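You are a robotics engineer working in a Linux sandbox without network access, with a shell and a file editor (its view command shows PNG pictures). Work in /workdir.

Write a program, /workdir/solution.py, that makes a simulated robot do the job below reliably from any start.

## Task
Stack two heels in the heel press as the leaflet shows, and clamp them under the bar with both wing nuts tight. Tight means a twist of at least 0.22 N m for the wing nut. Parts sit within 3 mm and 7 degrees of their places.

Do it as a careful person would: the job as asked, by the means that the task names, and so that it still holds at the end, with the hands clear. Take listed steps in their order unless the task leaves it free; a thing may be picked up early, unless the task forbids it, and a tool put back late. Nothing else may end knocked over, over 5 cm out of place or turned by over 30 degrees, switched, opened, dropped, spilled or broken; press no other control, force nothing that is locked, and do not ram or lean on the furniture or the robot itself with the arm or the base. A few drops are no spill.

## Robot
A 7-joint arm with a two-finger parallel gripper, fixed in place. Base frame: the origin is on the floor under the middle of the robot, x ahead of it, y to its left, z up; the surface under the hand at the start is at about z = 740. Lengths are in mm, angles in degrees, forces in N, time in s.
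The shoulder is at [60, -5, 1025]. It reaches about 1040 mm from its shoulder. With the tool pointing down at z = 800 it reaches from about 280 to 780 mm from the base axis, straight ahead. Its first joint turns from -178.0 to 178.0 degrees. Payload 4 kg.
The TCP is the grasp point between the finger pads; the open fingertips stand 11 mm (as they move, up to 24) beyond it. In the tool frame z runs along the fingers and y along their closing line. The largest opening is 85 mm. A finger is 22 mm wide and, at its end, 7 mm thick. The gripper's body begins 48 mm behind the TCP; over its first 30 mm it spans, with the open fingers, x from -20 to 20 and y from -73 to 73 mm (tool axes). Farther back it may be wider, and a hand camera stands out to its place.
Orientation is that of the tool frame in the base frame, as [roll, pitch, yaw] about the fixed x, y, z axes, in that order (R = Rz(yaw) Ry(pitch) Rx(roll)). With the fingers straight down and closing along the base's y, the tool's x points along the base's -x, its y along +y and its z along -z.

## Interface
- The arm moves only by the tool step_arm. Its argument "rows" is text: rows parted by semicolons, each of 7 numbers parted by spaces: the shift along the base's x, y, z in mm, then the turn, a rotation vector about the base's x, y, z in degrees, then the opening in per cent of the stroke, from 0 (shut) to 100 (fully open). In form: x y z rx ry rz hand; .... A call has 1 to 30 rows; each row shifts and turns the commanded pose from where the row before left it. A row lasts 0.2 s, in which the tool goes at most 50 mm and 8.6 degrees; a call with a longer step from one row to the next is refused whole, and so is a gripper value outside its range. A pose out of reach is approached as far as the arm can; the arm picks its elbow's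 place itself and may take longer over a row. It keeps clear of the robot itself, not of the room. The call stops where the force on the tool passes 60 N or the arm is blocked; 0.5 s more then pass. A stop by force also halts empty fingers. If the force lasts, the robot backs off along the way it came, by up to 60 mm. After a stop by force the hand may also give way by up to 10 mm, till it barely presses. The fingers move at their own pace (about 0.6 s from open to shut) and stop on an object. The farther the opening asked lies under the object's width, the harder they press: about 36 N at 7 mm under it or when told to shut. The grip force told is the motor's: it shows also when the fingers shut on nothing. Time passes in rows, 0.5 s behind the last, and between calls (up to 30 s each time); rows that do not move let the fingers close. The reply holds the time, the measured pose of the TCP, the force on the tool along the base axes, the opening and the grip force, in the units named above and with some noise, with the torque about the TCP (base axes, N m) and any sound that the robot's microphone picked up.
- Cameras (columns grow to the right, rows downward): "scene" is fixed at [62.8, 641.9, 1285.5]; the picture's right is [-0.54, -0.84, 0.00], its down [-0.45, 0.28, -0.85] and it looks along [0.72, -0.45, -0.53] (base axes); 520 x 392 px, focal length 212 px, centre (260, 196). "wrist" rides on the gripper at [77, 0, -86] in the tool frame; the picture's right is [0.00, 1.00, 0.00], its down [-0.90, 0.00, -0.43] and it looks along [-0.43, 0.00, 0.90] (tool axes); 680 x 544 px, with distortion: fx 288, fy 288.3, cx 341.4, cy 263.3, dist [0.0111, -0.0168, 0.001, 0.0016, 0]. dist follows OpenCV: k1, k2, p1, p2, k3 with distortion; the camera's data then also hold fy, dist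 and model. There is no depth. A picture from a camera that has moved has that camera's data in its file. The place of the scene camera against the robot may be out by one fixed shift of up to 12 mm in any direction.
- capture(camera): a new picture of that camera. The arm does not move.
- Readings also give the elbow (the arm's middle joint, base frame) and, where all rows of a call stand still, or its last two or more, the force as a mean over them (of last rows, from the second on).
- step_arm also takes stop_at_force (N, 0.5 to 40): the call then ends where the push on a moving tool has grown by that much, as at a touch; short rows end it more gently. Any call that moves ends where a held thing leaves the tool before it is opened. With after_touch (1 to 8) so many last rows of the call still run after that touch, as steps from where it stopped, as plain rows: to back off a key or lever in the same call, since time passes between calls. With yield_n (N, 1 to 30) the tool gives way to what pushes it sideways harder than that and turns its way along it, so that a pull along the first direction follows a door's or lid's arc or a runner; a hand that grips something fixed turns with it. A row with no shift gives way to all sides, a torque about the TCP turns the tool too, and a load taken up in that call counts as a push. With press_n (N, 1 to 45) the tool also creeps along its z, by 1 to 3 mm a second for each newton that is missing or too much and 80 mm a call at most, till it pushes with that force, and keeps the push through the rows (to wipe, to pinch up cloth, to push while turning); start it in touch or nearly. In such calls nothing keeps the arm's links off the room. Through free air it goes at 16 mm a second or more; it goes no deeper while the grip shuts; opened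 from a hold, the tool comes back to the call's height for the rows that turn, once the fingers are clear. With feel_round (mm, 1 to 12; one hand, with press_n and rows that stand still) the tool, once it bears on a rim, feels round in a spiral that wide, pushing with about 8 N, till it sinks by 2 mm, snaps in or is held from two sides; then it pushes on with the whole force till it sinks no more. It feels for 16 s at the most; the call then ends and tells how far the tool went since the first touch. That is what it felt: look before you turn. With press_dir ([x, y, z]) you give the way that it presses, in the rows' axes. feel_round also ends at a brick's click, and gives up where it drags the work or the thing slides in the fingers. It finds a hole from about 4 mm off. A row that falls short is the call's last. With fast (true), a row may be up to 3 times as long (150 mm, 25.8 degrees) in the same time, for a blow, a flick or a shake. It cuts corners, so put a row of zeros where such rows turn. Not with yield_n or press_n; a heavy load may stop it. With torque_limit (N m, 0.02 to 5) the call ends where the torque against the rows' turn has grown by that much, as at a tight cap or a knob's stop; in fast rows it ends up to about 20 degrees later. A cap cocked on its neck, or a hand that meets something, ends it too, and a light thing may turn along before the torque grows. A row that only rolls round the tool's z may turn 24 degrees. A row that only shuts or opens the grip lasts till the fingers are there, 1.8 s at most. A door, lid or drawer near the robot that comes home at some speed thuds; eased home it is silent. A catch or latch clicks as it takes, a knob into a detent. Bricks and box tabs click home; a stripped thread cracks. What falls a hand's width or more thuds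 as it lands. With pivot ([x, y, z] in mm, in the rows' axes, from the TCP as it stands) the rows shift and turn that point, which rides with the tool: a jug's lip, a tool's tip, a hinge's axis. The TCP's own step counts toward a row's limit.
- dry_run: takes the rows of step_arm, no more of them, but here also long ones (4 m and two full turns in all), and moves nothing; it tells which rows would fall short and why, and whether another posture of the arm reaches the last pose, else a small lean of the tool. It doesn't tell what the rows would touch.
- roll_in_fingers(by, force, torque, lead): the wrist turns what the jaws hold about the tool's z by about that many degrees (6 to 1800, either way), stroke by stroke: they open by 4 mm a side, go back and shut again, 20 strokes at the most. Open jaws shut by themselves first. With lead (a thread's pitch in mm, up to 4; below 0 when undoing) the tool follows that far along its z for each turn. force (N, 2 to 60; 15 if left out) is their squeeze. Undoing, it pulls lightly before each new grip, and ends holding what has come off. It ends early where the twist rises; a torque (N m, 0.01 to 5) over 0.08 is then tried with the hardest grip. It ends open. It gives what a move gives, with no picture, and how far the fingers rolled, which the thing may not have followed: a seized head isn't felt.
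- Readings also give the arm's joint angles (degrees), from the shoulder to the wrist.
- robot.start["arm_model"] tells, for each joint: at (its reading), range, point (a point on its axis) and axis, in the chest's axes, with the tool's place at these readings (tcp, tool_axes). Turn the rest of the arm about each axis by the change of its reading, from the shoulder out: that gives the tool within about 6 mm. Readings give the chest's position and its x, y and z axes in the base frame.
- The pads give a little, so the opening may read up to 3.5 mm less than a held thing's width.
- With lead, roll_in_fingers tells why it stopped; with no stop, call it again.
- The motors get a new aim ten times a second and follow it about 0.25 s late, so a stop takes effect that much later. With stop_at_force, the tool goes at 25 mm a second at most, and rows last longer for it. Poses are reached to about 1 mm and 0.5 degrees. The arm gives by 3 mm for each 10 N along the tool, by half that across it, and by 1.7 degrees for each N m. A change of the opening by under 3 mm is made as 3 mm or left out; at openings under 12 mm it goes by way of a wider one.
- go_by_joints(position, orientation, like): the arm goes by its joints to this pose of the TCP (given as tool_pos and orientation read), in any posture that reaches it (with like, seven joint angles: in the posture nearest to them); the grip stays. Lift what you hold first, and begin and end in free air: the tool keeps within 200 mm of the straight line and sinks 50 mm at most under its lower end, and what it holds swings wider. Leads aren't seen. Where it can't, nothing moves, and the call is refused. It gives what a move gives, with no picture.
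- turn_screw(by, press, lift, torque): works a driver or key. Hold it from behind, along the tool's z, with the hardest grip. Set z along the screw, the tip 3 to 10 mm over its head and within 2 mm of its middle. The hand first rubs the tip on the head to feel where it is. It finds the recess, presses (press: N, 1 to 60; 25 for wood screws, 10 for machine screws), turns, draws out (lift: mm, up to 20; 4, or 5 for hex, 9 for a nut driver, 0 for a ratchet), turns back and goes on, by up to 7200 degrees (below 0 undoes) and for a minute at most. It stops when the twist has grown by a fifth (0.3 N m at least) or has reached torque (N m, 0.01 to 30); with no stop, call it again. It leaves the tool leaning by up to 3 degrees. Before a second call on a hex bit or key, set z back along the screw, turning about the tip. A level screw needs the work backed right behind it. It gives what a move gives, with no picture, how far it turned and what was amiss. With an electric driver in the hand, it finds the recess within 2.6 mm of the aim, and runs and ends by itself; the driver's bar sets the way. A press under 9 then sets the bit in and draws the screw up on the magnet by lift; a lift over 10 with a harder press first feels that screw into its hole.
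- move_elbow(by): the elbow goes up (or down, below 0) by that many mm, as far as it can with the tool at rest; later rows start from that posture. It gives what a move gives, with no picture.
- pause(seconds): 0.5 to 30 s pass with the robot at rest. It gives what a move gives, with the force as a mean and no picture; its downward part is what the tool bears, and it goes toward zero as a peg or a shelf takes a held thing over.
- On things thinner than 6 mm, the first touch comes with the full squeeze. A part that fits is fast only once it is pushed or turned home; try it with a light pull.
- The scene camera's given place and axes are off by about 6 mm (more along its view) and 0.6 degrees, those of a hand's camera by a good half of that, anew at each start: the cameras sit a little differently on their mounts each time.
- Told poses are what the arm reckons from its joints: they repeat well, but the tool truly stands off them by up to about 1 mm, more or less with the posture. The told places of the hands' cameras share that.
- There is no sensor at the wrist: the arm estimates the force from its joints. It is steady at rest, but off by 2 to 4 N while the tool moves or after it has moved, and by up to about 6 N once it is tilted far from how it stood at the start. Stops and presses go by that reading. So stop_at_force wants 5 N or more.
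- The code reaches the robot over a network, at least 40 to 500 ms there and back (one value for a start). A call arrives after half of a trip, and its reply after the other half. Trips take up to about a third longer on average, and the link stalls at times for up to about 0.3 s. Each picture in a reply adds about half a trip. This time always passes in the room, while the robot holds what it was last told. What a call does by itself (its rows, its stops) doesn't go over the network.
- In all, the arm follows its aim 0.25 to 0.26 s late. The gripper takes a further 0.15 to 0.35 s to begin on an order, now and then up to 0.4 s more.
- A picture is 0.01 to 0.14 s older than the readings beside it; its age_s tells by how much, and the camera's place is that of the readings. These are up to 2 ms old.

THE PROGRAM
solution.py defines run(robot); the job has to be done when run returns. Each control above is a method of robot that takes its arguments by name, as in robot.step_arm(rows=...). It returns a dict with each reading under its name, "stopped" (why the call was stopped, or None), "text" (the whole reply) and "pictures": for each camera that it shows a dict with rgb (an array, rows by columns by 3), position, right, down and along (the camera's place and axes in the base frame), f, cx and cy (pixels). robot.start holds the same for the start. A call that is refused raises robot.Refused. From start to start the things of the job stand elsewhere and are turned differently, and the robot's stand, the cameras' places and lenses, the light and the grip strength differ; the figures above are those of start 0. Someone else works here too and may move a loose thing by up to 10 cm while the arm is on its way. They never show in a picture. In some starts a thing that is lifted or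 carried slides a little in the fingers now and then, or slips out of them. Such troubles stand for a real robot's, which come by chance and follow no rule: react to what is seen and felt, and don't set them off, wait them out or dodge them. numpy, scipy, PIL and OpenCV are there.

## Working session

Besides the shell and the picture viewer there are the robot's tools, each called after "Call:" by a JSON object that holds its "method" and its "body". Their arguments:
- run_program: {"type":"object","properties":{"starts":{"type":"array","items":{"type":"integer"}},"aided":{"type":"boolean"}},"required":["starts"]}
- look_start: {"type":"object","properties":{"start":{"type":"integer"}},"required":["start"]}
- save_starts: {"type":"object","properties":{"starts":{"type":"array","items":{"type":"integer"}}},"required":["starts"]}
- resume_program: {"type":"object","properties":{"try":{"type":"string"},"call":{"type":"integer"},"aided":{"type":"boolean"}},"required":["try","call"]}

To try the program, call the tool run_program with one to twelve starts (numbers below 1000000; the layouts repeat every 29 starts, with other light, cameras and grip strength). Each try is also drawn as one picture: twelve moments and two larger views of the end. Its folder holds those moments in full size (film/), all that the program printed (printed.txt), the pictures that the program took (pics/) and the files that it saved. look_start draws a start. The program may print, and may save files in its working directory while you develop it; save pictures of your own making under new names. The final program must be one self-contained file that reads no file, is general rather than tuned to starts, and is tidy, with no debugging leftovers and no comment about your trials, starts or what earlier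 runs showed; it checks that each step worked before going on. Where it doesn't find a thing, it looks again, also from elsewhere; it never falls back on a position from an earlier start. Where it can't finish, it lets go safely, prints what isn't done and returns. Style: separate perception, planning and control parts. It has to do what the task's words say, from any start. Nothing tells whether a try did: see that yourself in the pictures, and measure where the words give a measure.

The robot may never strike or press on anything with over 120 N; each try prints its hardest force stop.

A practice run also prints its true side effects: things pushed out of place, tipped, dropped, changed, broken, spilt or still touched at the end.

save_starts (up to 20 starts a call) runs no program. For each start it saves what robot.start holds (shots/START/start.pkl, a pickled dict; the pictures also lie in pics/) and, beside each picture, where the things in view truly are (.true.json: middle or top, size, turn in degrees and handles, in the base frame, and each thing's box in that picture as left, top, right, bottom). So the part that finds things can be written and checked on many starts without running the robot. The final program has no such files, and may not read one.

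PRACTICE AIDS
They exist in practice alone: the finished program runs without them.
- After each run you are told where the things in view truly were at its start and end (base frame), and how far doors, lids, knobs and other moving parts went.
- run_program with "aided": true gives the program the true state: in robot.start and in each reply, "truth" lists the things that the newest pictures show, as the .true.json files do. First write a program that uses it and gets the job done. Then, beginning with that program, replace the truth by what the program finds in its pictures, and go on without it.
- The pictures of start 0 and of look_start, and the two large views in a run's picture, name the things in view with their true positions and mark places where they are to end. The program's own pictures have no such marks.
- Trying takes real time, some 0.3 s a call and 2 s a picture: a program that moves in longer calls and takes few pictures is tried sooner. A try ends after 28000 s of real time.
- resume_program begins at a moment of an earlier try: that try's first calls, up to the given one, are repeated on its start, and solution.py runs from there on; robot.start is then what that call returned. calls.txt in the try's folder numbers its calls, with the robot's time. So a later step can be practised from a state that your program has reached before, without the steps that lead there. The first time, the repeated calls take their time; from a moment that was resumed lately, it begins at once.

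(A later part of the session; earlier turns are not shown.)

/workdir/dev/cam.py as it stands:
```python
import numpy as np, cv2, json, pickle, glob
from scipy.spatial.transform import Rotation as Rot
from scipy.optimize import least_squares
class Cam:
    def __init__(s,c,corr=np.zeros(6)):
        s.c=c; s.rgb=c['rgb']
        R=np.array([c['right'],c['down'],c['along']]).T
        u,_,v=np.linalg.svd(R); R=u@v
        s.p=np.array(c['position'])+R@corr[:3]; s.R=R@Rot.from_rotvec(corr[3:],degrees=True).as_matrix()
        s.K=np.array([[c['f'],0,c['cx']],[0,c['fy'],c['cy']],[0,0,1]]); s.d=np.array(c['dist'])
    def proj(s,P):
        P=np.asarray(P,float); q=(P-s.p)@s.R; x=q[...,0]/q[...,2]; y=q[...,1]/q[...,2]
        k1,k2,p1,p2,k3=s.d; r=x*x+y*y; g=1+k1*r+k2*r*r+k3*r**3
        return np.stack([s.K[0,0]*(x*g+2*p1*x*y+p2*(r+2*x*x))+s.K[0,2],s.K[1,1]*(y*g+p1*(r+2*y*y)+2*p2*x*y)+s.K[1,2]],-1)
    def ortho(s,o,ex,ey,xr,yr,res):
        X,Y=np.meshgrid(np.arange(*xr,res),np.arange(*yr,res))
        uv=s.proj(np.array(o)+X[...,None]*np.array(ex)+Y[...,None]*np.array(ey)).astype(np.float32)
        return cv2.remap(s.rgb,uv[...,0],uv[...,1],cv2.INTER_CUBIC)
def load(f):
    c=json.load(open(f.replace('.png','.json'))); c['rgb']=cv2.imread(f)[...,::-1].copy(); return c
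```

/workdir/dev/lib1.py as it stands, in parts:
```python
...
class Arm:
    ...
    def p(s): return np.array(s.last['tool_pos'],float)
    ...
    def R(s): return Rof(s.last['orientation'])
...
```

Call:
{"method": "run_program", "body": {"starts": [0]}}

```text
start 0: the program ran to its end; ended at 79 s after 70 calls; force stops 0; side effects: none; picture: runs/005_start0/film.png
truly, at the start (base frame, mm): largest heel lift middle [755.0, 289.0, 744.0], turned -75.0 degrees; large heel lift middle [475.0, -363.0, 744.0], turned 86.0 degrees; medium heel lift middle [691.0, 431.0, 744.0], turned 84.0 degrees; small heel lift middle [613.0, -195.0, 744.0], turned 178.0 degrees; rubber heel tip middle [509.0, 300.0, 744.0], turned 147.0 degrees; largest heel lift middle [680.0, -324.0, 744.0], turned -94.0 degrees; large heel lift middle [729.0, 49.0, 744.0], turned -38.0 degrees; medium heel lift middle [429.0, 87.0, 744.0], turned 110.0 degrees; small heel lift middle [730.0, 194.0, 744.0], turned -107.0 degrees; rubber heel tip middle [438.0, -269.0, 744.0], turned -138.0 degrees; press bar middle [519.0, -21.0, 746.0], turned -91.0 degrees; wing nut middle [564.0, 197.0, 748.0], turned -27.0 degrees; wing nut middle [512.0, -236.0, 748.0], turned 14.0 degrees
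truly, at the end (base frame, mm): largest heel lift middle [755.0, 289.0, 744.0], turned -75.0 degrees; large heel lift middle [475.0, -363.0, 744.0], turned 86.0 degrees; medium heel lift middle [691.0, 431.0, 744.0], turned 84.0 degrees; small heel lift middle [613.0, -195.0, 744.0], turned 178.0 degrees; rubber heel tip middle [509.0, 300.0, 744.0], turned 147.0 degrees; largest heel lift middle [680.0, -324.0, 744.0], turned -94.0 degrees; large heel lift middle [729.0, 49.0, 744.0], turned -38.0 degrees; medium heel lift middle [429.0, 87.0, 744.0], turned 110.0 degrees; small heel lift middle [730.0, 194.0, 744.0], turned -107.0 degrees; rubber heel tip middle [438.0, -269.0, 744.0], turned -138.0 degrees; press bar middle [519.0, -21.0, 746.0], turned -91.0 degrees; wing nut middle [564.0, 197.0, 748.0], turned -27.0 degrees; wing nut middle [512.0, -236.0, 748.0], turned 14.0 degrees; heel leaflet middle [917.0, -10.0, 873.0], turned -90.0 degrees
```

```bash
cd /workdir; R=$(ls -d runs/*|tail -1); cut -c1-120 $R/log.txt; python3 - <<E
exec(open('/workdir/dev/cam.py').read())
L=pickle.load(open('$R/views.pkl','rb'))
ims=[]
for k in (0,1,3,4):
    l,s,w=L[k]; s=dict(s,fy=s['f'],dist=[0]*5); R=Rot.from_euler('xyz',l['orientation'],degrees=True).as_matrix()
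    im=Cam(s).ortho(l['tool_pos'],R[:,1] if k<4 else R[:,0],R[:,2],(-120,130),(-220,40),0.33)
    im=(255*(im/255.)**0.5).astype(np.uint8)
    for v in range(-300,200,20):
        for a,c0 in ((0,-120),(1,-220)):
            kk=int(round((v-c0)/.33))
            if 0<=kk<im.shape[1-a]: im[(slice(None,None,4),kk) if a==0 else (kk,slice(None,None,4))]=(255,0,0) if v%100==0 else (255,255,0)
    ims.append(im)
cv2.imwrite('/tmp/a.png',np.vstack([np.hstack(ims[:2]),np.hstack(ims[2:])])[...,::-1])
E
```

```text
jump [ 57.9  33.7  -1.1  65.4 -31.7  81.6 -86.3] 0.0 -> [56.6, 33.8, -3.6, 65.2, -30.3, 81.2, -87.0] [204.7, 552.2, 1063
100 14.7 [204.2, 552.0, 1062.6] [-179.9, 31.9, -32.2] [0.1, 0.8, -1.2] [-0.11, 0.22, 0.07] 85.2 0.1 [56.6, 33.8, -3.6, 6
70 17.7 [204.2, 551.9, 1062.6] [-179.9, 31.9, -32.7] [-0.4, 0.5, -0.9] [-0.06, 0.09, -0.01] 59.1 0.1 [56.7, 33.6, -3.6, 
50 20.7 [204.0, 552.1, 1064.0] [179.7, 32.2, -32.5] [0.3, 0.6, -1.2] [0.04, 0.24, 0.07] 42.0 0.1 [56.5, 33.9, -3.7, 65.1
20 23.7 [203.8, 552.2, 1063.0] [179.7, 32.2, -32.5] [0.4, 0.8, -1.3] [0.0, 0.25, 0.11] 17.2 0.0 [56.5, 34.0, -3.7, 65.2,
 26.9 [204.6, 551.7, 1062.5] [-147.8, -0.4, 57.6] [-0.2, 0.8, -0.2] [-0.25, 0.03, 0.06] 42.0 0.1 [47.6, 35.1, -20.9, 65.
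jump [-0.2 17.7  0.  78.9  0.  83.4  0.2] 0.0 -> [0.5, 17.5, 1.1, 79.2, -0.4, 83.1, 0.8] [499.7, -0.2, 1079.9] 30.1
 31.9 [621.0, -0.3, 900.2] [-179.9, 0.2, -0.3] [0.7, -0.6, 0.1] [-0.12, 0.08, 0.03] 51.2 0.1 [0.5, 41.1, 1.4, 73.7, -1.1
(0, 0, 0) 1 32.6 [620.1, -0.4, 900.3] [-179.9, 0.1, -0.3] [0.5, -0.6, 0.7]
(0, 0, 0) 1 33.4 [620.1, -0.4, 900.4] [-179.9, 0.1, -0.3] [0.6, -0.6, 1.0]
(0, 0, 0) 1 34.1 [620.1, -0.4, 900.3] [-179.9, 0.1, -0.3] [0.5, -0.6, 0.9]
(0.2, 0, 0) 1 34.9 [620.1, -0.4, 900.3] [-179.9, 0.1, -0.3] [0.5, -0.6, 1.0]
(0.2, 0, 0) 1 35.6 [620.1, -0.4, 900.3] [-179.9, 0.1, -0.3] [0.4, -0.6, 0.9]
(0.2, 0, 0) 1 36.4 [621.6, -0.2, 900.2] [-179.9, 0.1, -0.3] [0.9, -1.1, 0.1]
(0.2, 0, 0) 1 37.1 [621.7, -0.2, 900.3] [-179.9, 0.1, -0.3] [0.9, -1.1, 0.3]
(0.2, 0, 0) 1 37.9 [621.7, -0.2, 900.4] [-179.9, 0.1, -0.3] [1.0, -1.3, 0.2]
(0.2, 0, 0) 1 38.7 [621.7, -0.2, 900.3] [-179.9, 0.1, -0.3] [0.9, -1.2, 0.1]
(0.2, 0, 0) 1 39.4 [621.7, -0.2, 900.3] [-179.9, 0.1, -0.3] [0.8, -1.2, 0.1]
(0.2, 0, 0) 1 40.2 [621.7, -0.2, 900.3] [-179.9, 0.1, -0.3] [0.8, -1.3, 0.2]
(0.2, 0, 0) 1 40.9 [621.7, -0.2, 900.3] [-179.9, 0.1, -0.3] [0.9, -1.3, 0.2]
(0.2, 0, 0) 1 41.7 [622.5, -0.7, 900.3] [-179.9, 0.1, -0.3] [0.9, -1.0, 0.2]
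(0, 0.5, 0) 1 42.4 [623.0, 0.3, 900.4] [-179.9, 0.1, -0.3] [1.5, -0.7, 0.6]
(0, 0.5, 0) 1 43.2 [622.0, 1.0, 900.1] [-179.9, 0.1, -0.3] [1.5, 0.1, 0.4]
(0, 0.5, 0) 1 43.9 [622.8, 1.6, 900.2] [-179.9, 0.1, -0.3] [1.5, -0.3, 0.4]
(0, 0.5, 0) 1 44.7 [622.8, 1.5, 900.1] [-179.9, 0.1, -0.3] [1.7, -0.4, 0.4]
(0, 0.5, 0) 1 45.4 [622.8, 1.5, 900.2] [-179.9, 0.1, -0.3] [1.6, -0.3, 0.3]
(0, 0.5, 0) 1 46.2 [622.3, 3.1, 900.2] [-179.9, 0.1, -0.3] [1.7, -0.1, 0.2]
(0, 0, -3) 1 47.0 [622.6, 3.0, 897.2] [-179.9, 0.1, -0.3] [1.3, 0.1, 0.8]
(0, 0, -3) 1 47.7 [622.8, 2.9, 893.7] [-179.9, 0.1, -0.3] [2.2, -0.1, 0.8]
(0, 0, -3) 1 48.5 [622.8, 2.9, 891.4] [-179.9, 0.1, -0.3] [1.3, -0.6, -0.1]
(0, 0, -3) 1 49.2 [622.4, 2.9, 888.2] [-179.9, 0.1, -0.3] [0.5, -0.1, 0.2]
(0, 0, -3) 1 50.0 [622.3, 2.9, 884.6] [-179.9, 0.1, -0.3] [0.7, 0.7, 0.2]
(0, 0, -3) 1 50.7 [622.3, 2.8, 881.6] [-179.9, 0.1, -0.3] [0.5, 0.7, 1.0]
(0, 0, 1) 5 52.3 [622.2, 2.6, 887.5] [-179.9, 0.1, -0.3] [0.0, 2.1, 0.9]
(0, 0, 1) 5 53.8 [622.7, 2.6, 891.9] [-179.9, 0.0, -0.3] [0.6, 0.3, -0.2]
(0, 0, 1) 5 55.4 [622.3, 2.5, 896.4] [-179.9, 0.1, -0.3] [0.4, 0.0, 1.0]
(0, 0, 1) 5 56.9 [622.4, 3.1, 902.0] [-179.9, 0.1, -0.3] [1.0, -0.2, 0.3]
(0, 0, 1) 5 58.5 [622.6, 3.2, 907.0] [-179.9, 0.1, -0.3] [0.6, -0.5, -0.8]
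(0, 0, 1) 5 60.0 [622.7, 3.0, 912.3] [-179.9, 0.1, -0.3] [1.8, -0.6, -0.3]
(0, 0, -2) 3 61.2 [622.9, 3.0, 905.6] [-179.9, 0.1, -0.3] [1.9, -1.0, 1.2]
(0, 0, -2) 3 62.4 [622.8, 2.9, 899.4] [-179.9, 0.1, -0.3] [0.8, -1.3, 0.8]
(0, 0, -2) 3 63.5 [623.2, 3.0, 893.9] [-179.9, 0.1, -0.3] [0.8, -0.8, 0.4]
(0, 0, -2) 3 64.7 [622.4, 3.0, 887.8] [-179.9, 0.1, -0.3] [1.7, -0.8, 1.5]
(0, 0, -2) 3 65.8 [622.8, 3.0, 881.7] [-179.9, 0.1, -0.3] [1.6, -1.2, 0.1]
(0, 0, -2) 3 67.0 [622.7, 3.0, 875.5] [-179.9, 0.2, -0.3] [1.7, -0.2, 0.5]
55 68.2 [622.9, 3.0, 875.8] [-179.9, 0.1, -0.3] [1.5, -0.3, 0.4] [0.02, 0.29, 0.07] 47.2 0.0 [0.8, 42.8, 1.3, 75.3, -1.1
50 69.1 [622.8, 2.9, 875.8] [-179.9, 0.1, -0.3] [1.5, -0.2, 0.3] [0.0, 0.3, 0.07] 42.0 0.1 [0.8, 42.8, 1.3, 75.3, -1.1, 
45 70.4 [622.8, 2.9, 875.8] [-179.9, 0.1, -0.3] [1.6, -0.3, 0.5] [0.02, 0.3, 0.07] 38.0 0.0 [0.8, 42.8, 1.3, 75.3, -1.1,
44 71.1 [622.8, 2.9, 875.8] [-179.9, 0.1, -0.3] [1.5, -0.3, 0.3] [0.02, 0.3, 0.08] 38.0 0.0 [0.8, 42.8, 1.3, 75.3, -1.1,
43 71.9 [622.8, 2.9, 875.8] [-179.9, 0.1, -0.3] [1.7, -0.3, 0.3] [0.04, 0.31, 0.07] 38.0 0.1 [0.8, 42.8, 1.3, 75.3, -1.1
42 73.2 [622.8, 2.9, 875.8] [-179.9, 0.1, -0.3] [1.6, -0.3, 0.4] [0.02, 0.3, 0.08] 35.2 0.1 [0.8, 42.8, 1.3, 75.3, -1.1,
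30 74.3 [622.8, 2.9, 875.8] [-179.9, 0.1, -0.3] [1.5, -0.4, 0.4] [0.02, 0.3, 0.06] 25.2 0.1 [0.8, 42.8, 1.3, 75.3, -1.1,
10 75.5 [622.8, 2.9, 875.8] [-179.9, 0.1, -0.3] [1.6, -0.4, 0.5] [0.02, 0.31, 0.08] 8.5 0.1 [0.8, 42.8, 1.3, 75.3, -1.1,
0 76.6 [622.8, 2.9, 875.8] [-179.9, 0.1, -0.3] [1.6, -0.4, 0.5] [0.02, 0.3, 0.07] 0.0 28.9 [0.8, 42.8, 1.3, 75.3, -1.1, 
20 77.8 [622.8, 2.9, 875.8] [-179.9, 0.1, -0.3] [1.5, -0.4, 0.3] [0.03, 0.3, 0.06] 16.8 0.2 [0.8, 42.8, 1.3, 75.3, -1.1,
100 79.3 [622.8, 2.9, 875.8] [-179.9, 0.1, -0.3] [1.5, -0.3, 0.5] [0.0, 0.3, 0.06] 84.8 0.0 [0.8, 42.8, 1.3, 75.3, -1.1,
```

View /tmp/a.png

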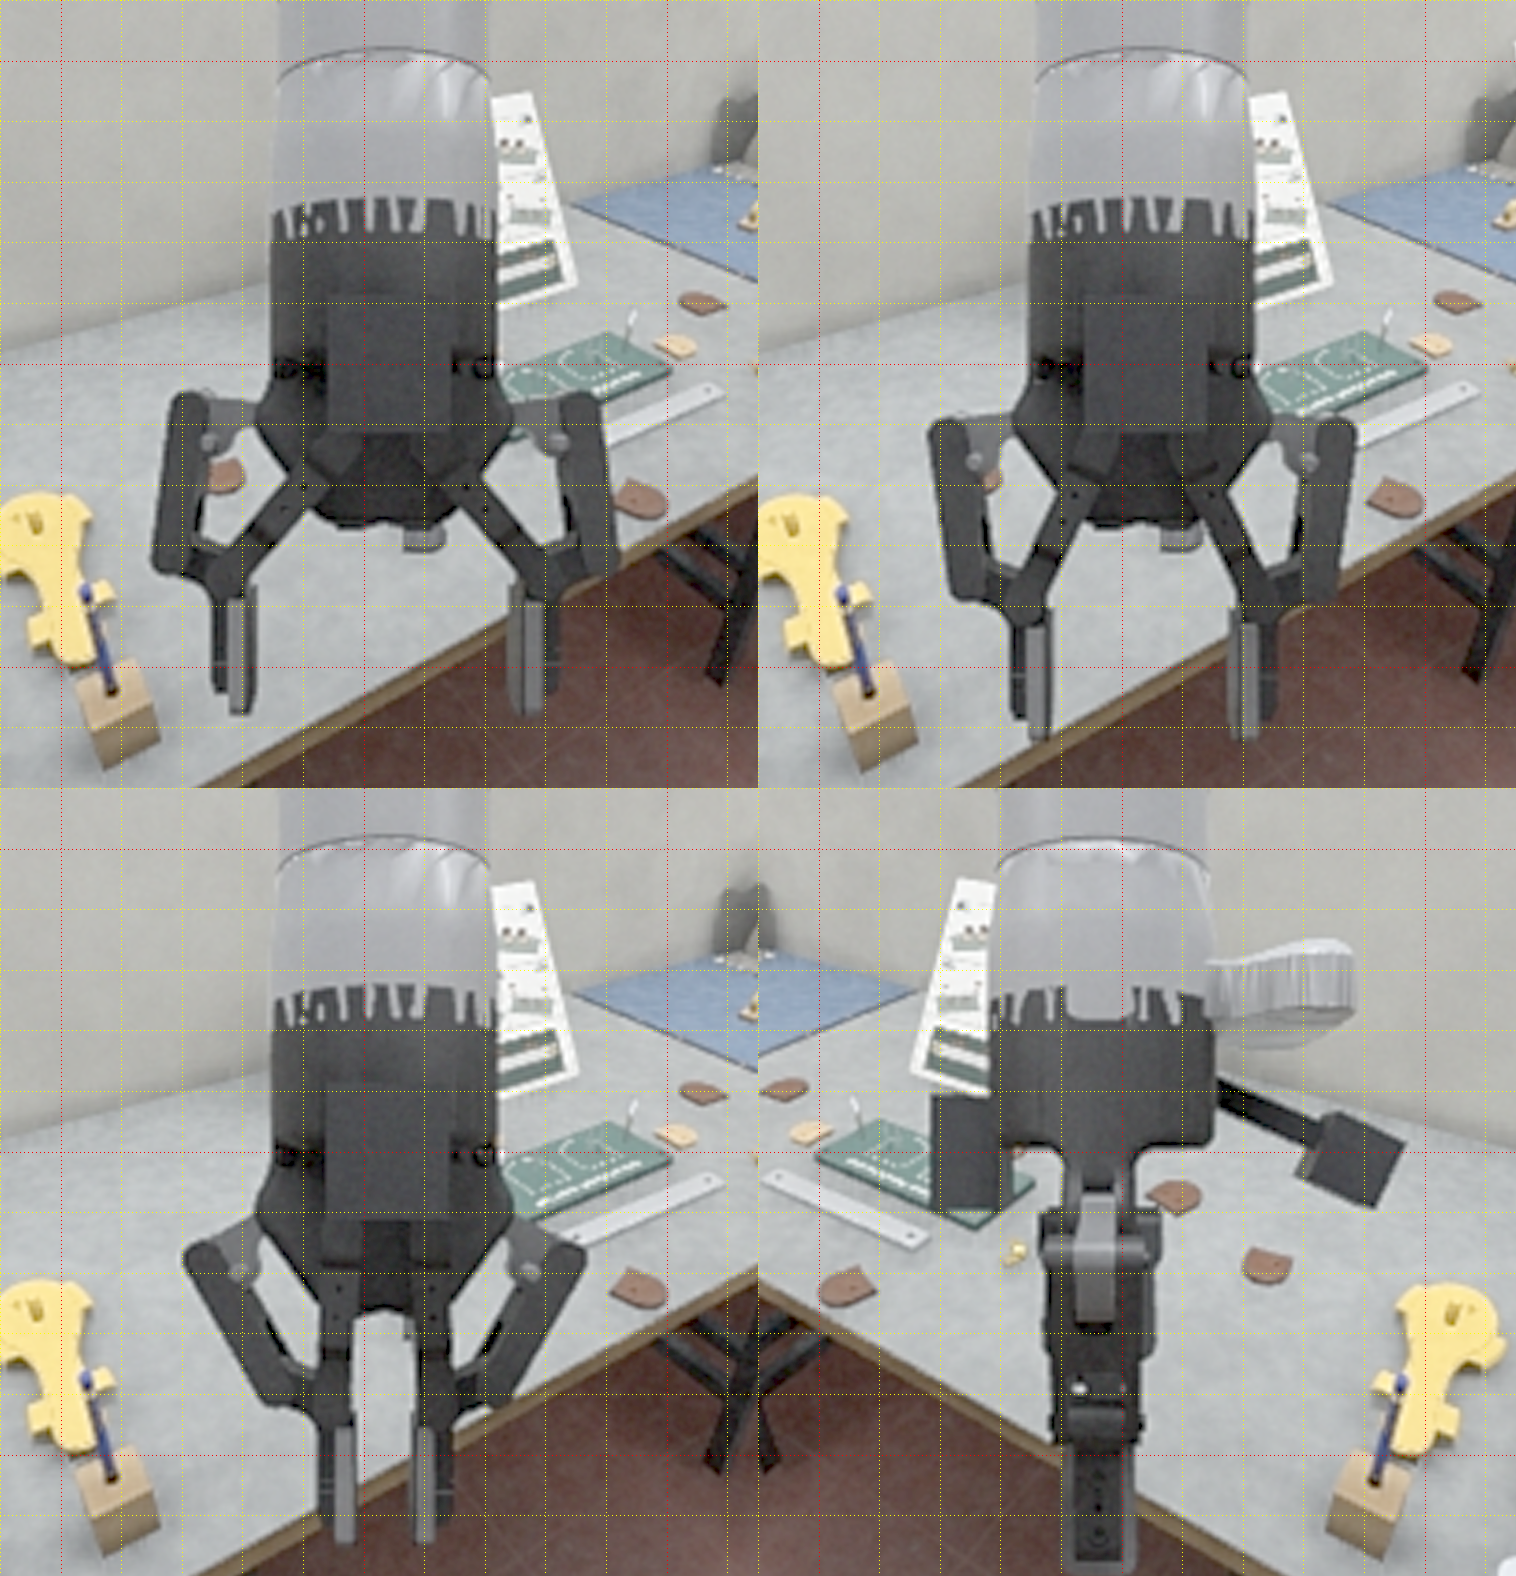

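```bash
cd /workdir; mkdir -p src
cat > dev/build.sh <<'E'
#!/bin/bash
cd /workdir; cat src/p*.py $1 > solution.py; python3 -c "import ast;ast.parse(open('solution.py').read())"
E
chmod +x dev/build.sh
cat > src/p0_models.py <<'E'
"""Stack two heels in the heel press, lay the bar on them and tighten both wing nuts.

The file has five parts: models, perception, planning, control and the job itself.
Lengths are in mm, angles in degrees; poses are 4 x 4 matrices in the base frame.
"""
import functools
import itertools
from dataclasses import dataclass

import cv2
import numpy as np
from scipy.optimize import least_squares
from scipy.spatial.transform import Rotation


# ======================================================================================
# Models: poses, the hand, the press and the parts
# ======================================================================================

class Trouble(Exception):
    """A step did not work; the message says what was seen or felt."""


def shift(x=0.0, y=0.0, z=0.0):
    pose = np.eye(4)
    pose[:3, 3] = x, y, z
    return pose


def turn(x=0.0, y=0.0, z=0.0):
    """The pose of a rotation vector."""
    pose = np.eye(4)
    pose[:3, :3] = cv2.Rodrigues(np.radians([x, y, z], dtype=float))[0]
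    return pose


def nudge(six):
    """The pose of three shifts and a rotation vector."""
    return shift(*six[:3]) @ turn(*six[3:])


def inverse(pose):
    return np.linalg.inv(pose)


def apply(pose, points):
    return np.asarray(points, float) @ pose[:3, :3].T + pose[:3, 3]


def difference(start, goal):
    """Shift and rotation vector, along the base axes, that lead from one pose to another."""
    rotation = Rotation.from_matrix(goal[:3, :3] @ start[:3, :3].T)
    return np.r_[goal[:3, 3] - start[:3, 3], rotation.as_rotvec(degrees=True)]


def distance(a, b):
    return float(np.linalg.norm(a[:3, 3] - b[:3, 3]))


def wrap(angle):
    return (angle + 180.0) % 360.0 - 180.0


def yaw_of(pose):
    """The direction of a pose's x axis, judged by its y axis, which stays level under a tilt."""
    return float(np.degrees(np.arctan2(-pose[0, 1], pose[1, 1])))


def slant_of(pose):
    """The angle between a pose's z axis and the vertical."""
    return float(np.degrees(np.arccos(np.clip(pose[2, 2], -1, 1))))


def level(x, y, z, yaw):
    return shift(x, y, z) @ turn(z=yaw)


def raised(pose, height):
    return shift(z=height) @ pose


def at_height(pose, z):
    return raised(pose, z - pose[2, 3])


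DOWN = turn(x=180)


def tool_pose(point, heading, tilt=0.0):
    """Fingers down, the camera on the side of heading; a tilt swings the fingers to that side."""
    return level(*point, heading) @ turn(y=-tilt) @ DOWN


BENCH_Z = 740.0
SHOULDER = np.array([60.0, 0.0, 1025.0])
STROKE = 85.0


def fingertip_z(opening):
    """How far the fingertips stand beyond the TCP; they swing forward as they shut."""
    return np.sqrt(57.15 ** 2 - (opening / 2 - 4.9) ** 2) - 32.0


@functools.lru_cache(maxsize=None)
def hand_boxes(opening):
    """Boxes (lower and upper corners, tool frame) that enclose the hand; fingers first."""
    y, tip = opening / 2, fingertip_z(opening)
    finger = [((-11, y, tip - 38), (11, y + 7, tip)),
              ((-9, y + 7, tip - 38), (9, y + 12, tip - 7)),
              ((-14, y + 1, tip - 57), (14, y + 18, tip - 37)),
              ((-14, y + 18, tip - 62), (14, y + 31, tip - 44)),
              ((-20, 0.4 * y + 4, tip - 80), (20, 0.5 * y + 52, tip - 57)),
              ((-20, 30, -92), (20, 71, tip - 80))]
    mirrored = [((lo[0], -hi[1], lo[2]), (hi[0], -lo[1], hi[2])) for lo, hi in finger]
    body = [((-20, -42, -100), (20, 42, -48)),
            ((-42, -42, -330), (42, 42, -100)),
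            ((-53, -19, -120), (-20, 19, -82)),
            ((38, -46, -172), (86, 46, -138)),
            ((38, -22, -122), (103, 22, -82))]
    return np.array(finger + mirrored + body, float)


def circle(centre, radius, count):
    """Points on a level circle, and their outward normals."""
    angle = (np.arange(count) + 0.5) * 2 * np.pi / count
    normals = np.c_[np.cos(angle), np.sin(angle), np.zeros(count)]
    return np.add(centre, radius * normals), normals


def along_polygon(corners, spacing):
    """Evenly spaced points on an anticlockwise level polygon, and their outward normals."""
    corners = np.asarray(corners, float)
    sides = np.roll(corners, -1, 0) - corners
    lengths = np.linalg.norm(sides, axis=1)
    ends = np.cumsum(lengths)
    count = int(ends[-1] / spacing)
    run = (np.arange(count) + 0.5) * ends[-1] / count
    side = np.searchsorted(ends, run)
    ahead = sides[side] / lengths[side, None]
    points = corners[side] + ahead * (run - ends[side] + lengths[side])[:, None]
    return np.c_[points, np.zeros(count)], np.c_[ahead[:, 1], -ahead[:, 0], np.zeros(count)]


def rectangle(half_x, half_y):
    return np.array([(half_x, -half_y), (half_x, half_y), (-half_x, half_y), (-half_x, -half_y)], float)


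def heel_outline(width, margin=0.0):
    """A heel's outline about the middle of its two pin holes; x points to its round back."""
    radius, corner = width / 2 + margin, width / 2 - 1.5 + margin
    angle = np.radians(np.linspace(-90, 90, 37))
    back = np.c_[width / 2 - 19 + radius * np.cos(angle), radius * np.sin(angle)]
    across = np.linspace(1, -1, 13)
    return np.r_[back, np.c_[-18 - margin - 2 * across ** 2, corner * across]]


# The press, about the middle of its plate's top; x points away from its lettering.
PLATE = rectangle(54, 134)
PLATE_HEIGHT = 16.0
SCREWS = [(x, y, 0.5) for x in (-43, 43) for y in (-124, 124)]
HEEL_PLACES = (46.0, -46.0)
PIN_HOLES = (10.0, -10.0)
PIN_HEIGHT = 40.7
STUD_X, STUD_PLACES, STUD_HEIGHT = 3.0, (108.0, -108.0), 63.3
E
cat > dev/exp_survey.py <<'E'

exec(open('/workdir/dev/lib1.py').read()) if False else None
E
cat > src/p1_perception.py <<'E'


# ======================================================================================
# Perception
# ======================================================================================

def hidden_by_hand(eye, points, opening, margin):
    """Which points the hand hides from an eye, all in the tool frame."""
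    boxes = hand_boxes(round(opening))[:-1]
    rays = (points - eye)[:, None, :]
    rays = np.where(np.abs(rays) < 1e-9, 1e-9, rays)
    a, b = (boxes[:, 0] - margin - eye) / rays, (boxes[:, 1] + margin - eye) / rays
    enter, leave = np.minimum(a, b).max(2), np.maximum(a, b).min(2)
    return ((enter < leave) & (enter < 1) & (leave > 0)).any(1)


class View:
    """A picture of the wrist camera, with the camera's pose and the hand's state."""

    def __init__(self, picture, tool, opening, mount):
        axes = np.array([picture["right"], picture["down"], picture["along"]], float).T
        self.told = shift(*picture["position"])
        self.told[:3, :3] = Rotation.from_matrix(axes).as_matrix()
        self.tool, self.opening = tool, opening
        self.focal = np.array([picture["f"], picture.get("fy", picture["f"])])
        self.centre = np.array([picture["cx"], picture["cy"]])
        self.distortion = picture.get("dist", np.zeros(5))
        self.rgb = np.asarray(picture["rgb"], np.float32)
        self.remount(mount)
        self.free = self._free_pixels()
        self.rgb = self.rgb * self._balance()

    def remount(self, mount):
        """Set the camera's error on its mount: a pose in the camera's told frame."""
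        self.camera = self.told @ mount
        self.eye = self.camera[:3, 3]

    def _free_pixels(self):
        rows, columns = self.rgb.shape[:2]
        u, v = np.meshgrid(np.arange(2, columns, 4), np.arange(2, rows, 4))
        rays = np.c_[(np.c_[u.ravel(), v.ravel()] - self.centre) / self.focal, np.ones(u.size)]
        camera = inverse(self.tool) @ self.camera
        hidden = hidden_by_hand(camera[:3, 3], apply(camera, 400 * rays), self.opening, 3.0)
        free = (~hidden).reshape(u.shape).astype(np.uint8)
        return cv2.resize(free, (columns, rows), interpolation=cv2.INTER_NEAREST)

    def _balance(self):
        """Gains that make the bench, the commonest greyish surface, a neutral grey of 1."""
        pixels = self.rgb[self.free > 0][::7] + 1
        spread = np.log(pixels.max(1) / pixels.min(1))
        greyish = pixels[(spread < 0.3) & (pixels.mean(1) > 0.8 * np.median(pixels.mean(1)))]
        return (1 / np.median(greyish if len(greyish) > 200 else pixels, axis=0)).astype(np.float32)

    def project(self, points):
        local = (np.asarray(points, float) - self.eye) @ self.camera[:3, :3]
        depth = np.maximum(local[..., 2], 1e-3)
        x, y = np.clip(local[..., 0] / depth, -1.7, 1.7), np.clip(local[..., 1] / depth, -1.7, 1.7)
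        k1, k2, p1, p2, k3 = self.distortion
        r2 = x * x + y * y
        gain = 1 + np.minimum(r2, 2.9) * (k1 + np.minimum(r2, 2.9) * (k2 + np.minimum(r2, 2.9) * k3))
        bent = [x * gain + 2 * p1 * x * y + p2 * (r2 + 2 * x * x), y * gain + p1 * (r2 + 2 * y * y) + 2 * p2 * x * y]
        return np.stack(bent, -1) * self.focal + self.centre

    def sees(self, points, margin=1.0):
        """Which points lie in the picture and are not behind the hand."""
        u, v = self.project(points).T
        inside = (u > 4) & (v > 4) & (u < self.rgb.shape[1] - 5) & (v < self.rgb.shape[0] - 5)
        back = inverse(self.tool)
        return inside & ~hidden_by_hand(apply(back, self.eye), apply(back, points), self.opening, margin)


class Sheet:
    """A view redrawn to scale on a plane: columns run along the plane's x, rows along its y."""

    def __init__(self, view, plane, half_x, half_y, step):
        self.plane, self.step = plane, step
        x, y = np.meshgrid(np.arange(-half_x, half_x + step / 2, step), np.arange(-half_y, half_y + step / 2, step))
        self.corner = np.array([x[0, 0], y[0, 0]])
        self.points = apply(plane, np.stack([x, y, 0 * x], -1))
        pixels = view.project(self.points).astype(np.float32)
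        self.rgb = cv2.remap(view.rgb, pixels, None, cv2.INTER_LINEAR, borderMode=cv2.BORDER_REPLICATE)
        self.seen = cv2.remap(view.free, pixels, None, cv2.INTER_NEAREST) > 0

    def pose_at(self, column, row, yaw=0.0):
        return self.plane @ level(*(self.corner + self.step * np.array([column, row])), 0, yaw)


def plate_candidates(view):
    """Green patches that may be the press: (pose, whether all of a plate of its size is in view)."""
    sheet = Sheet(view, shift(*view.eye[:2], BENCH_Z + PLATE_HEIGHT), 600, 600, 2.5)
    red, green, blue = np.moveaxis(cv2.GaussianBlur(sheet.rgb, (0, 0), 1.0) + 0.02, -1, 0)
    mask = ((green > 1.15 * red) & (green > 0.99 * blue) & (green > 0.2) & sheet.seen).astype(np.uint8)
    mask = cv2.morphologyEx(mask, cv2.MORPH_CLOSE, np.ones((5, 5)))
    mask = cv2.morphologyEx(mask, cv2.MORPH_OPEN, np.ones((3, 3)))
    found = []
    for contour in cv2.findContours(mask, cv2.RETR_EXTERNAL, cv2.CHAIN_APPROX_SIMPLE)[0]:
        area = cv2.contourArea(contour) * sheet.step ** 2
        if area > 3000:
            centre, sides, angle = cv2.minAreaRect(contour)
            size = np.sort(sides) * sheet.step
            whole = bool(np.all(np.abs(size - 2 * PLATE[1] - 4) < 16)) and area > 0.8 * size.prod()
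            found.append((area, sheet.pose_at(*centre, angle + 90 * (sides[0] > sides[1])), whole))
    return [(pose, whole) for _, pose, whole in sorted(found, key=lambda item: -item[0])]
E
cat > dev/t_plate.py <<'E'
import pickle,glob,json
exec(''.join(open(f).read() for f in sorted(glob.glob('/workdir/src/p*.py'))))
for i in range(20):
    d=pickle.load(open(f'/workdir/shots/{i}/start.pkl','rb'))
    T=shift(*d['tool_pos']); T[:3,:3]=Rotation.from_euler('xyz',d['orientation'],degrees=True).as_matrix()
    v=View(d['pictures']['wrist'],T,85,np.eye(4))
    print(i,np.round(d['pictures']['wrist']['dist'],3),[(np.round(p[:2,3]).tolist(),round(yaw_of(p)),w) for p,w in plate_candidates(v)])
    if i==4:
        im=(v.rgb*120).clip(0,255).astype(np.uint8); im[v.free==0,0]+=60; cv2.imwrite('/tmp/a.png',im[...,::-1])
E
python3 dev/t_plate.py
```

```text
0 [ 0.011 -0.017  0.001  0.002  0.   ] [([622.0, 88.0], 90, False), ([620.0, -74.0], 180, False)]
1 [ 0.011 -0.017  0.001  0.002  0.   ] [([511.0, 371.0], 44, np.True_)]
2 [ 0.011 -0.017  0.001  0.002  0.   ] [([440.0, 379.0], 45, np.True_)]
3 [ 0.011 -0.017  0.001  0.002  0.   ] [([572.0, -51.0], 180, np.True_)]
4 [ 0.011 -0.017  0.001  0.002  0.   ] [([524.0, 53.0], 180, False)]
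5 [ 0.011 -0.017  0.001  0.002  0.   ] [([622.0, -6.0], 180, np.True_), ([829.0, -178.0], 7, False)]
6 [ 0.011 -0.017  0.001  0.002  0.   ] [([671.0, -2.0], 180, np.True_), ([870.0, -159.0], 173, False)]
7 [ 0.011 -0.017  0.001  0.002  0.   ] [([621.0, -104.0], 180, False), ([621.0, 57.0], 90, False)]
8 [ 0.011 -0.017  0.001  0.002  0.   ] [([527.0, 98.0], 0, np.False_)]
9 [ 0.011 -0.017  0.001  0.002  0.   ] [([614.0, 76.0], 179, False)]
10 [ 0.011 -0.017  0.001  0.002  0.   ] [([573.0, 237.0], 45, np.False_)]
11 [ 0.011 -0.017  0.001  0.002  0.   ] [([618.0, 184.0], 90, False)]
12 [ 0.011 -0.017  0.001  0.002  0.   ] [([515.0, 228.0], 45, np.True_)]
13 [ 0.011 -0.017  0.001  0.002  0.   ] [([672.0, -51.0], 180, np.True_)]
14 [ 0.011 -0.017  0.001  0.002  0.   ] [([576.0, -1.0], 180, np.True_)]
15 [ 0.011 -0.017  0.001  0.002  0.   ] [([619.0, -51.0], 180, np.False_), ([838.0, -218.0], 7, False)]
16 [ 0.011 -0.017  0.001  0.002  0.   ] [([573.0, 2.0], 180, np.True_), ([829.0, -125.0], 3, False), ([767.0, -115.0], 3, False)]
17 [ 0.011 -0.017  0.001  0.002  0.   ] [([674.0, 47.0], 180, np.False_)]
18 [ 0.011 -0.017  0.001  0.002  0.   ] [([495.0, 247.0], 45, False)]
19 [ 0.011 -0.017  0.001  0.002  0.   ] [([579.0, 104.0], 180, np.True_)]
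```

View /tmp/a.png

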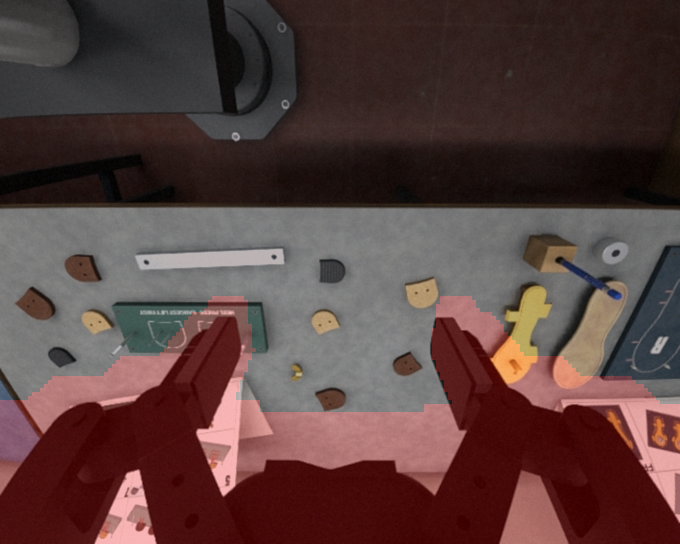

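```bash
cd /workdir; cat > src/p2_planning.py <<'E'


# ======================================================================================
# Planning
# ======================================================================================

UPPER_ARM, FOREARM, WRIST_TO_TCP = 420.8, 314.4, 309.5
ROAMING_Z = 1080.0


def posture(tool):
    """Joint angles for a tool pose with the elbow up, or None where it is not in easy reach."""
    wrist = apply(tool, (0, 0, -WRIST_TO_TCP)) - SHOULDER
    span = np.linalg.norm(wrist)
    if not 300 < span < UPPER_ARM + FOREARM - 12:
        return None
    q1 = np.degrees(np.arctan2(wrist[1], wrist[0]))
    q4 = np.degrees(np.arccos((span ** 2 - UPPER_ARM ** 2 - FOREARM ** 2) / (2 * UPPER_ARM * FOREARM)))
    q2 = np.degrees(np.arccos(wrist[2] / span) - np.arcsin(FOREARM * np.sin(np.radians(q4)) / span))
    rest = (turn(y=-q2 - q4) @ turn(z=-q1) @ tool @ turn(z=180))[:3, :3]
    q5, q7 = -np.degrees([np.arctan2(rest[1, 2], rest[0, 2]), np.arctan2(rest[2, 1], -rest[2, 0])])
    q6 = np.degrees(np.arccos(np.clip(rest[2, 2], -1, 1)))
    if not 12 < q6 < 108 or abs(q5) > 110 or abs(q7) > 168:
        return None
    return np.array([q1, q2, 0, q4, q5, q6, q7])


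def between(start, goal, stride=25.0, swing=7.0, laps=0):
    """Poses along a straight line, the last being the goal; laps adds whole turns about the vertical."""
    yaw = wrap(yaw_of(goal) - yaw_of(start)) + 360 * laps
    lean = difference(start, turn(z=-yaw) @ goal)[3:]
    count = max(1, int(np.ceil(max(distance(start, goal) / stride, (abs(yaw) + np.linalg.norm(lean)) / swing))))
    poses = []
    for share in np.arange(1, count + 1) / count:
        pose = turn(z=share * yaw) @ turn(*(share * lean)) @ start
        pose[:3, 3] = (1 - share) * start[:3, 3] + share * goal[:3, 3]
        poses.append(pose)
    return poses


def azimuth(point):
    return float(np.degrees(np.arctan2(point[1] - SHOULDER[1], point[0] - SHOULDER[0])))


def overlook(point, heading=None):
    """A high pose in reach from which the camera looks down on a place on the bench."""
    outward = azimuth(point)
    heading = outward if heading is None else heading
    for back in range(0, 900, 15):
        pose = level(point[0], point[1], 0, outward) @ shift(x=-back)
        pose = tool_pose(apply(level(*pose[:3, 3], heading), (-70, 0, ROAMING_Z)), heading, 18)
        if posture(pose) is not None:
            return pose
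    return tool_pose(apply(level(*SHOULDER[:2], 0, outward), (450, 0, ROAMING_Z)), outward, 18)
E
cat > src/p3_control.py <<'E'


# ======================================================================================
# Control
# ======================================================================================

class Arm:
    """Moves the tool through poses, works the fingers and takes pictures."""

    def __init__(self, robot):
        self.robot = robot
        self.mount = np.eye(4)
        self._read(robot.start)
        self.asked = min(self.opening, STROKE)
        self._lose_aim()

    def _read(self, reply):
        self.reply = reply
        self.pose = shift(*reply["tool_pos"])
        self.pose[:3, :3] = Rotation.from_euler("xyz", reply["orientation"], degrees=True).as_matrix()
        self.opening = float(reply["gripper_width"])
        self.joints = np.array(reply["joint angles"], float)
        self.force = np.array(reply["wrist_force"], float)

    def _lose_aim(self):
        """The commanded pose is not told; after a stop it is estimated anew from where the tool rests."""
        self.aim, self.landings = self.pose.copy(), 1

    def _send(self, poses, **options):
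        """One call of step_arm; returns why it stopped, or None."""
        hand = np.clip(100 * self.asked / STROKE, 0, 100)
        rows = [np.r_[difference(a, b), hand] for a, b in zip([self.aim] + poses, poses)]
        self._read(self.robot.step_arm(rows=";".join(" ".join(f"{v:.3f}" for v in row) for row in rows), **options))
        self.aim = poses[-1]
        if self.reply["stopped"]:
            self._lose_aim()
        return self.reply["stopped"]

    def travel(self, poses):
        """Go through poses in free air."""
        for first in range(0, len(poses), 30):
            stopped = self._send(poses[first:first + 30])
            error = difference(self.aim, self.pose)
            if stopped or np.linalg.norm(error[:3]) > 5 or np.linalg.norm(error[3:]) > 3:
                self._lose_aim()
                raise Trouble(f"the arm did not get through ({stopped or 'it fell short'})")
            self.landings += 1
            share = error / min(self.landings, 12)
            self.aim = shift(*(self.aim[:3, 3] + share[:3])) @ turn(*share[3:]) @ shift(*-self.aim[:3, 3]) @ self.aim

    def move(self, goal, stride=25.0):
        self.travel(between(self.aim, goal, stride))

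    def swing_to(self, goal):
        """Go by joints, high above the bench, into the posture with the elbow up."""
        angles = Rotation.from_matrix(goal[:3, :3]).as_euler("xyz", degrees=True)
        self._read(self.robot.go_by_joints(position=goal[:3, 3].tolist(), orientation=angles.tolist(),
                                           like=posture(goal).tolist()))
        self._lose_aim()

    def look(self):
        picture = self.robot.capture(camera="wrist")["pictures"]["wrist"]
        return View(picture, self.pose, self.opening, self.mount)
E
cat > dev/exp_survey.py <<'E'

import pickle
def run(robot):
    arm=Arm(robot); log=[]
    v=View(robot.start['pictures']['wrist'],arm.pose,arm.opening,np.eye(4))
    P=plate_candidates(v)[0][0]
    def look():
        pic=robot.capture(camera='wrist')['pictures']['wrist']; log.append((pic,arm.pose,arm.opening)); return View(pic,arm.pose,arm.opening,np.eye(4))
    arm.move(at_height(arm.aim,1110))
    arm.swing_to(overlook(P[:3,3]))
    c=plate_candidates(look()); P=c[0][0]
    if abs(wrap(yaw_of(P)-azimuth(P[:3,3])))>90: P=P@turn(z=180)
    h=yaw_of(P)
    for x,y in ((0,330),(110,0),(0,-330)):
        arm.move(overlook(apply(P,(x,y,0)),h),45); look()
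    for x,y,z,hh,t in ((-60,0,200,0,0),(-60,0,110,0,0),(-70,0,130,0,25),(-25,30,150,-80,0),(-25,-30,150,80,0),(-30,0,130,150,0)):
        arm.move(tool_pose(apply(P,(x,y,z)),h+hh,t),45); look()
    pickle.dump((log,P),open('views.pkl','wb'))
    print(c[0][1],np.round(P[:3,3]),round(h),arm.joints)
E
dev/build.sh dev/exp_survey.py
```

```text
(no output)
```

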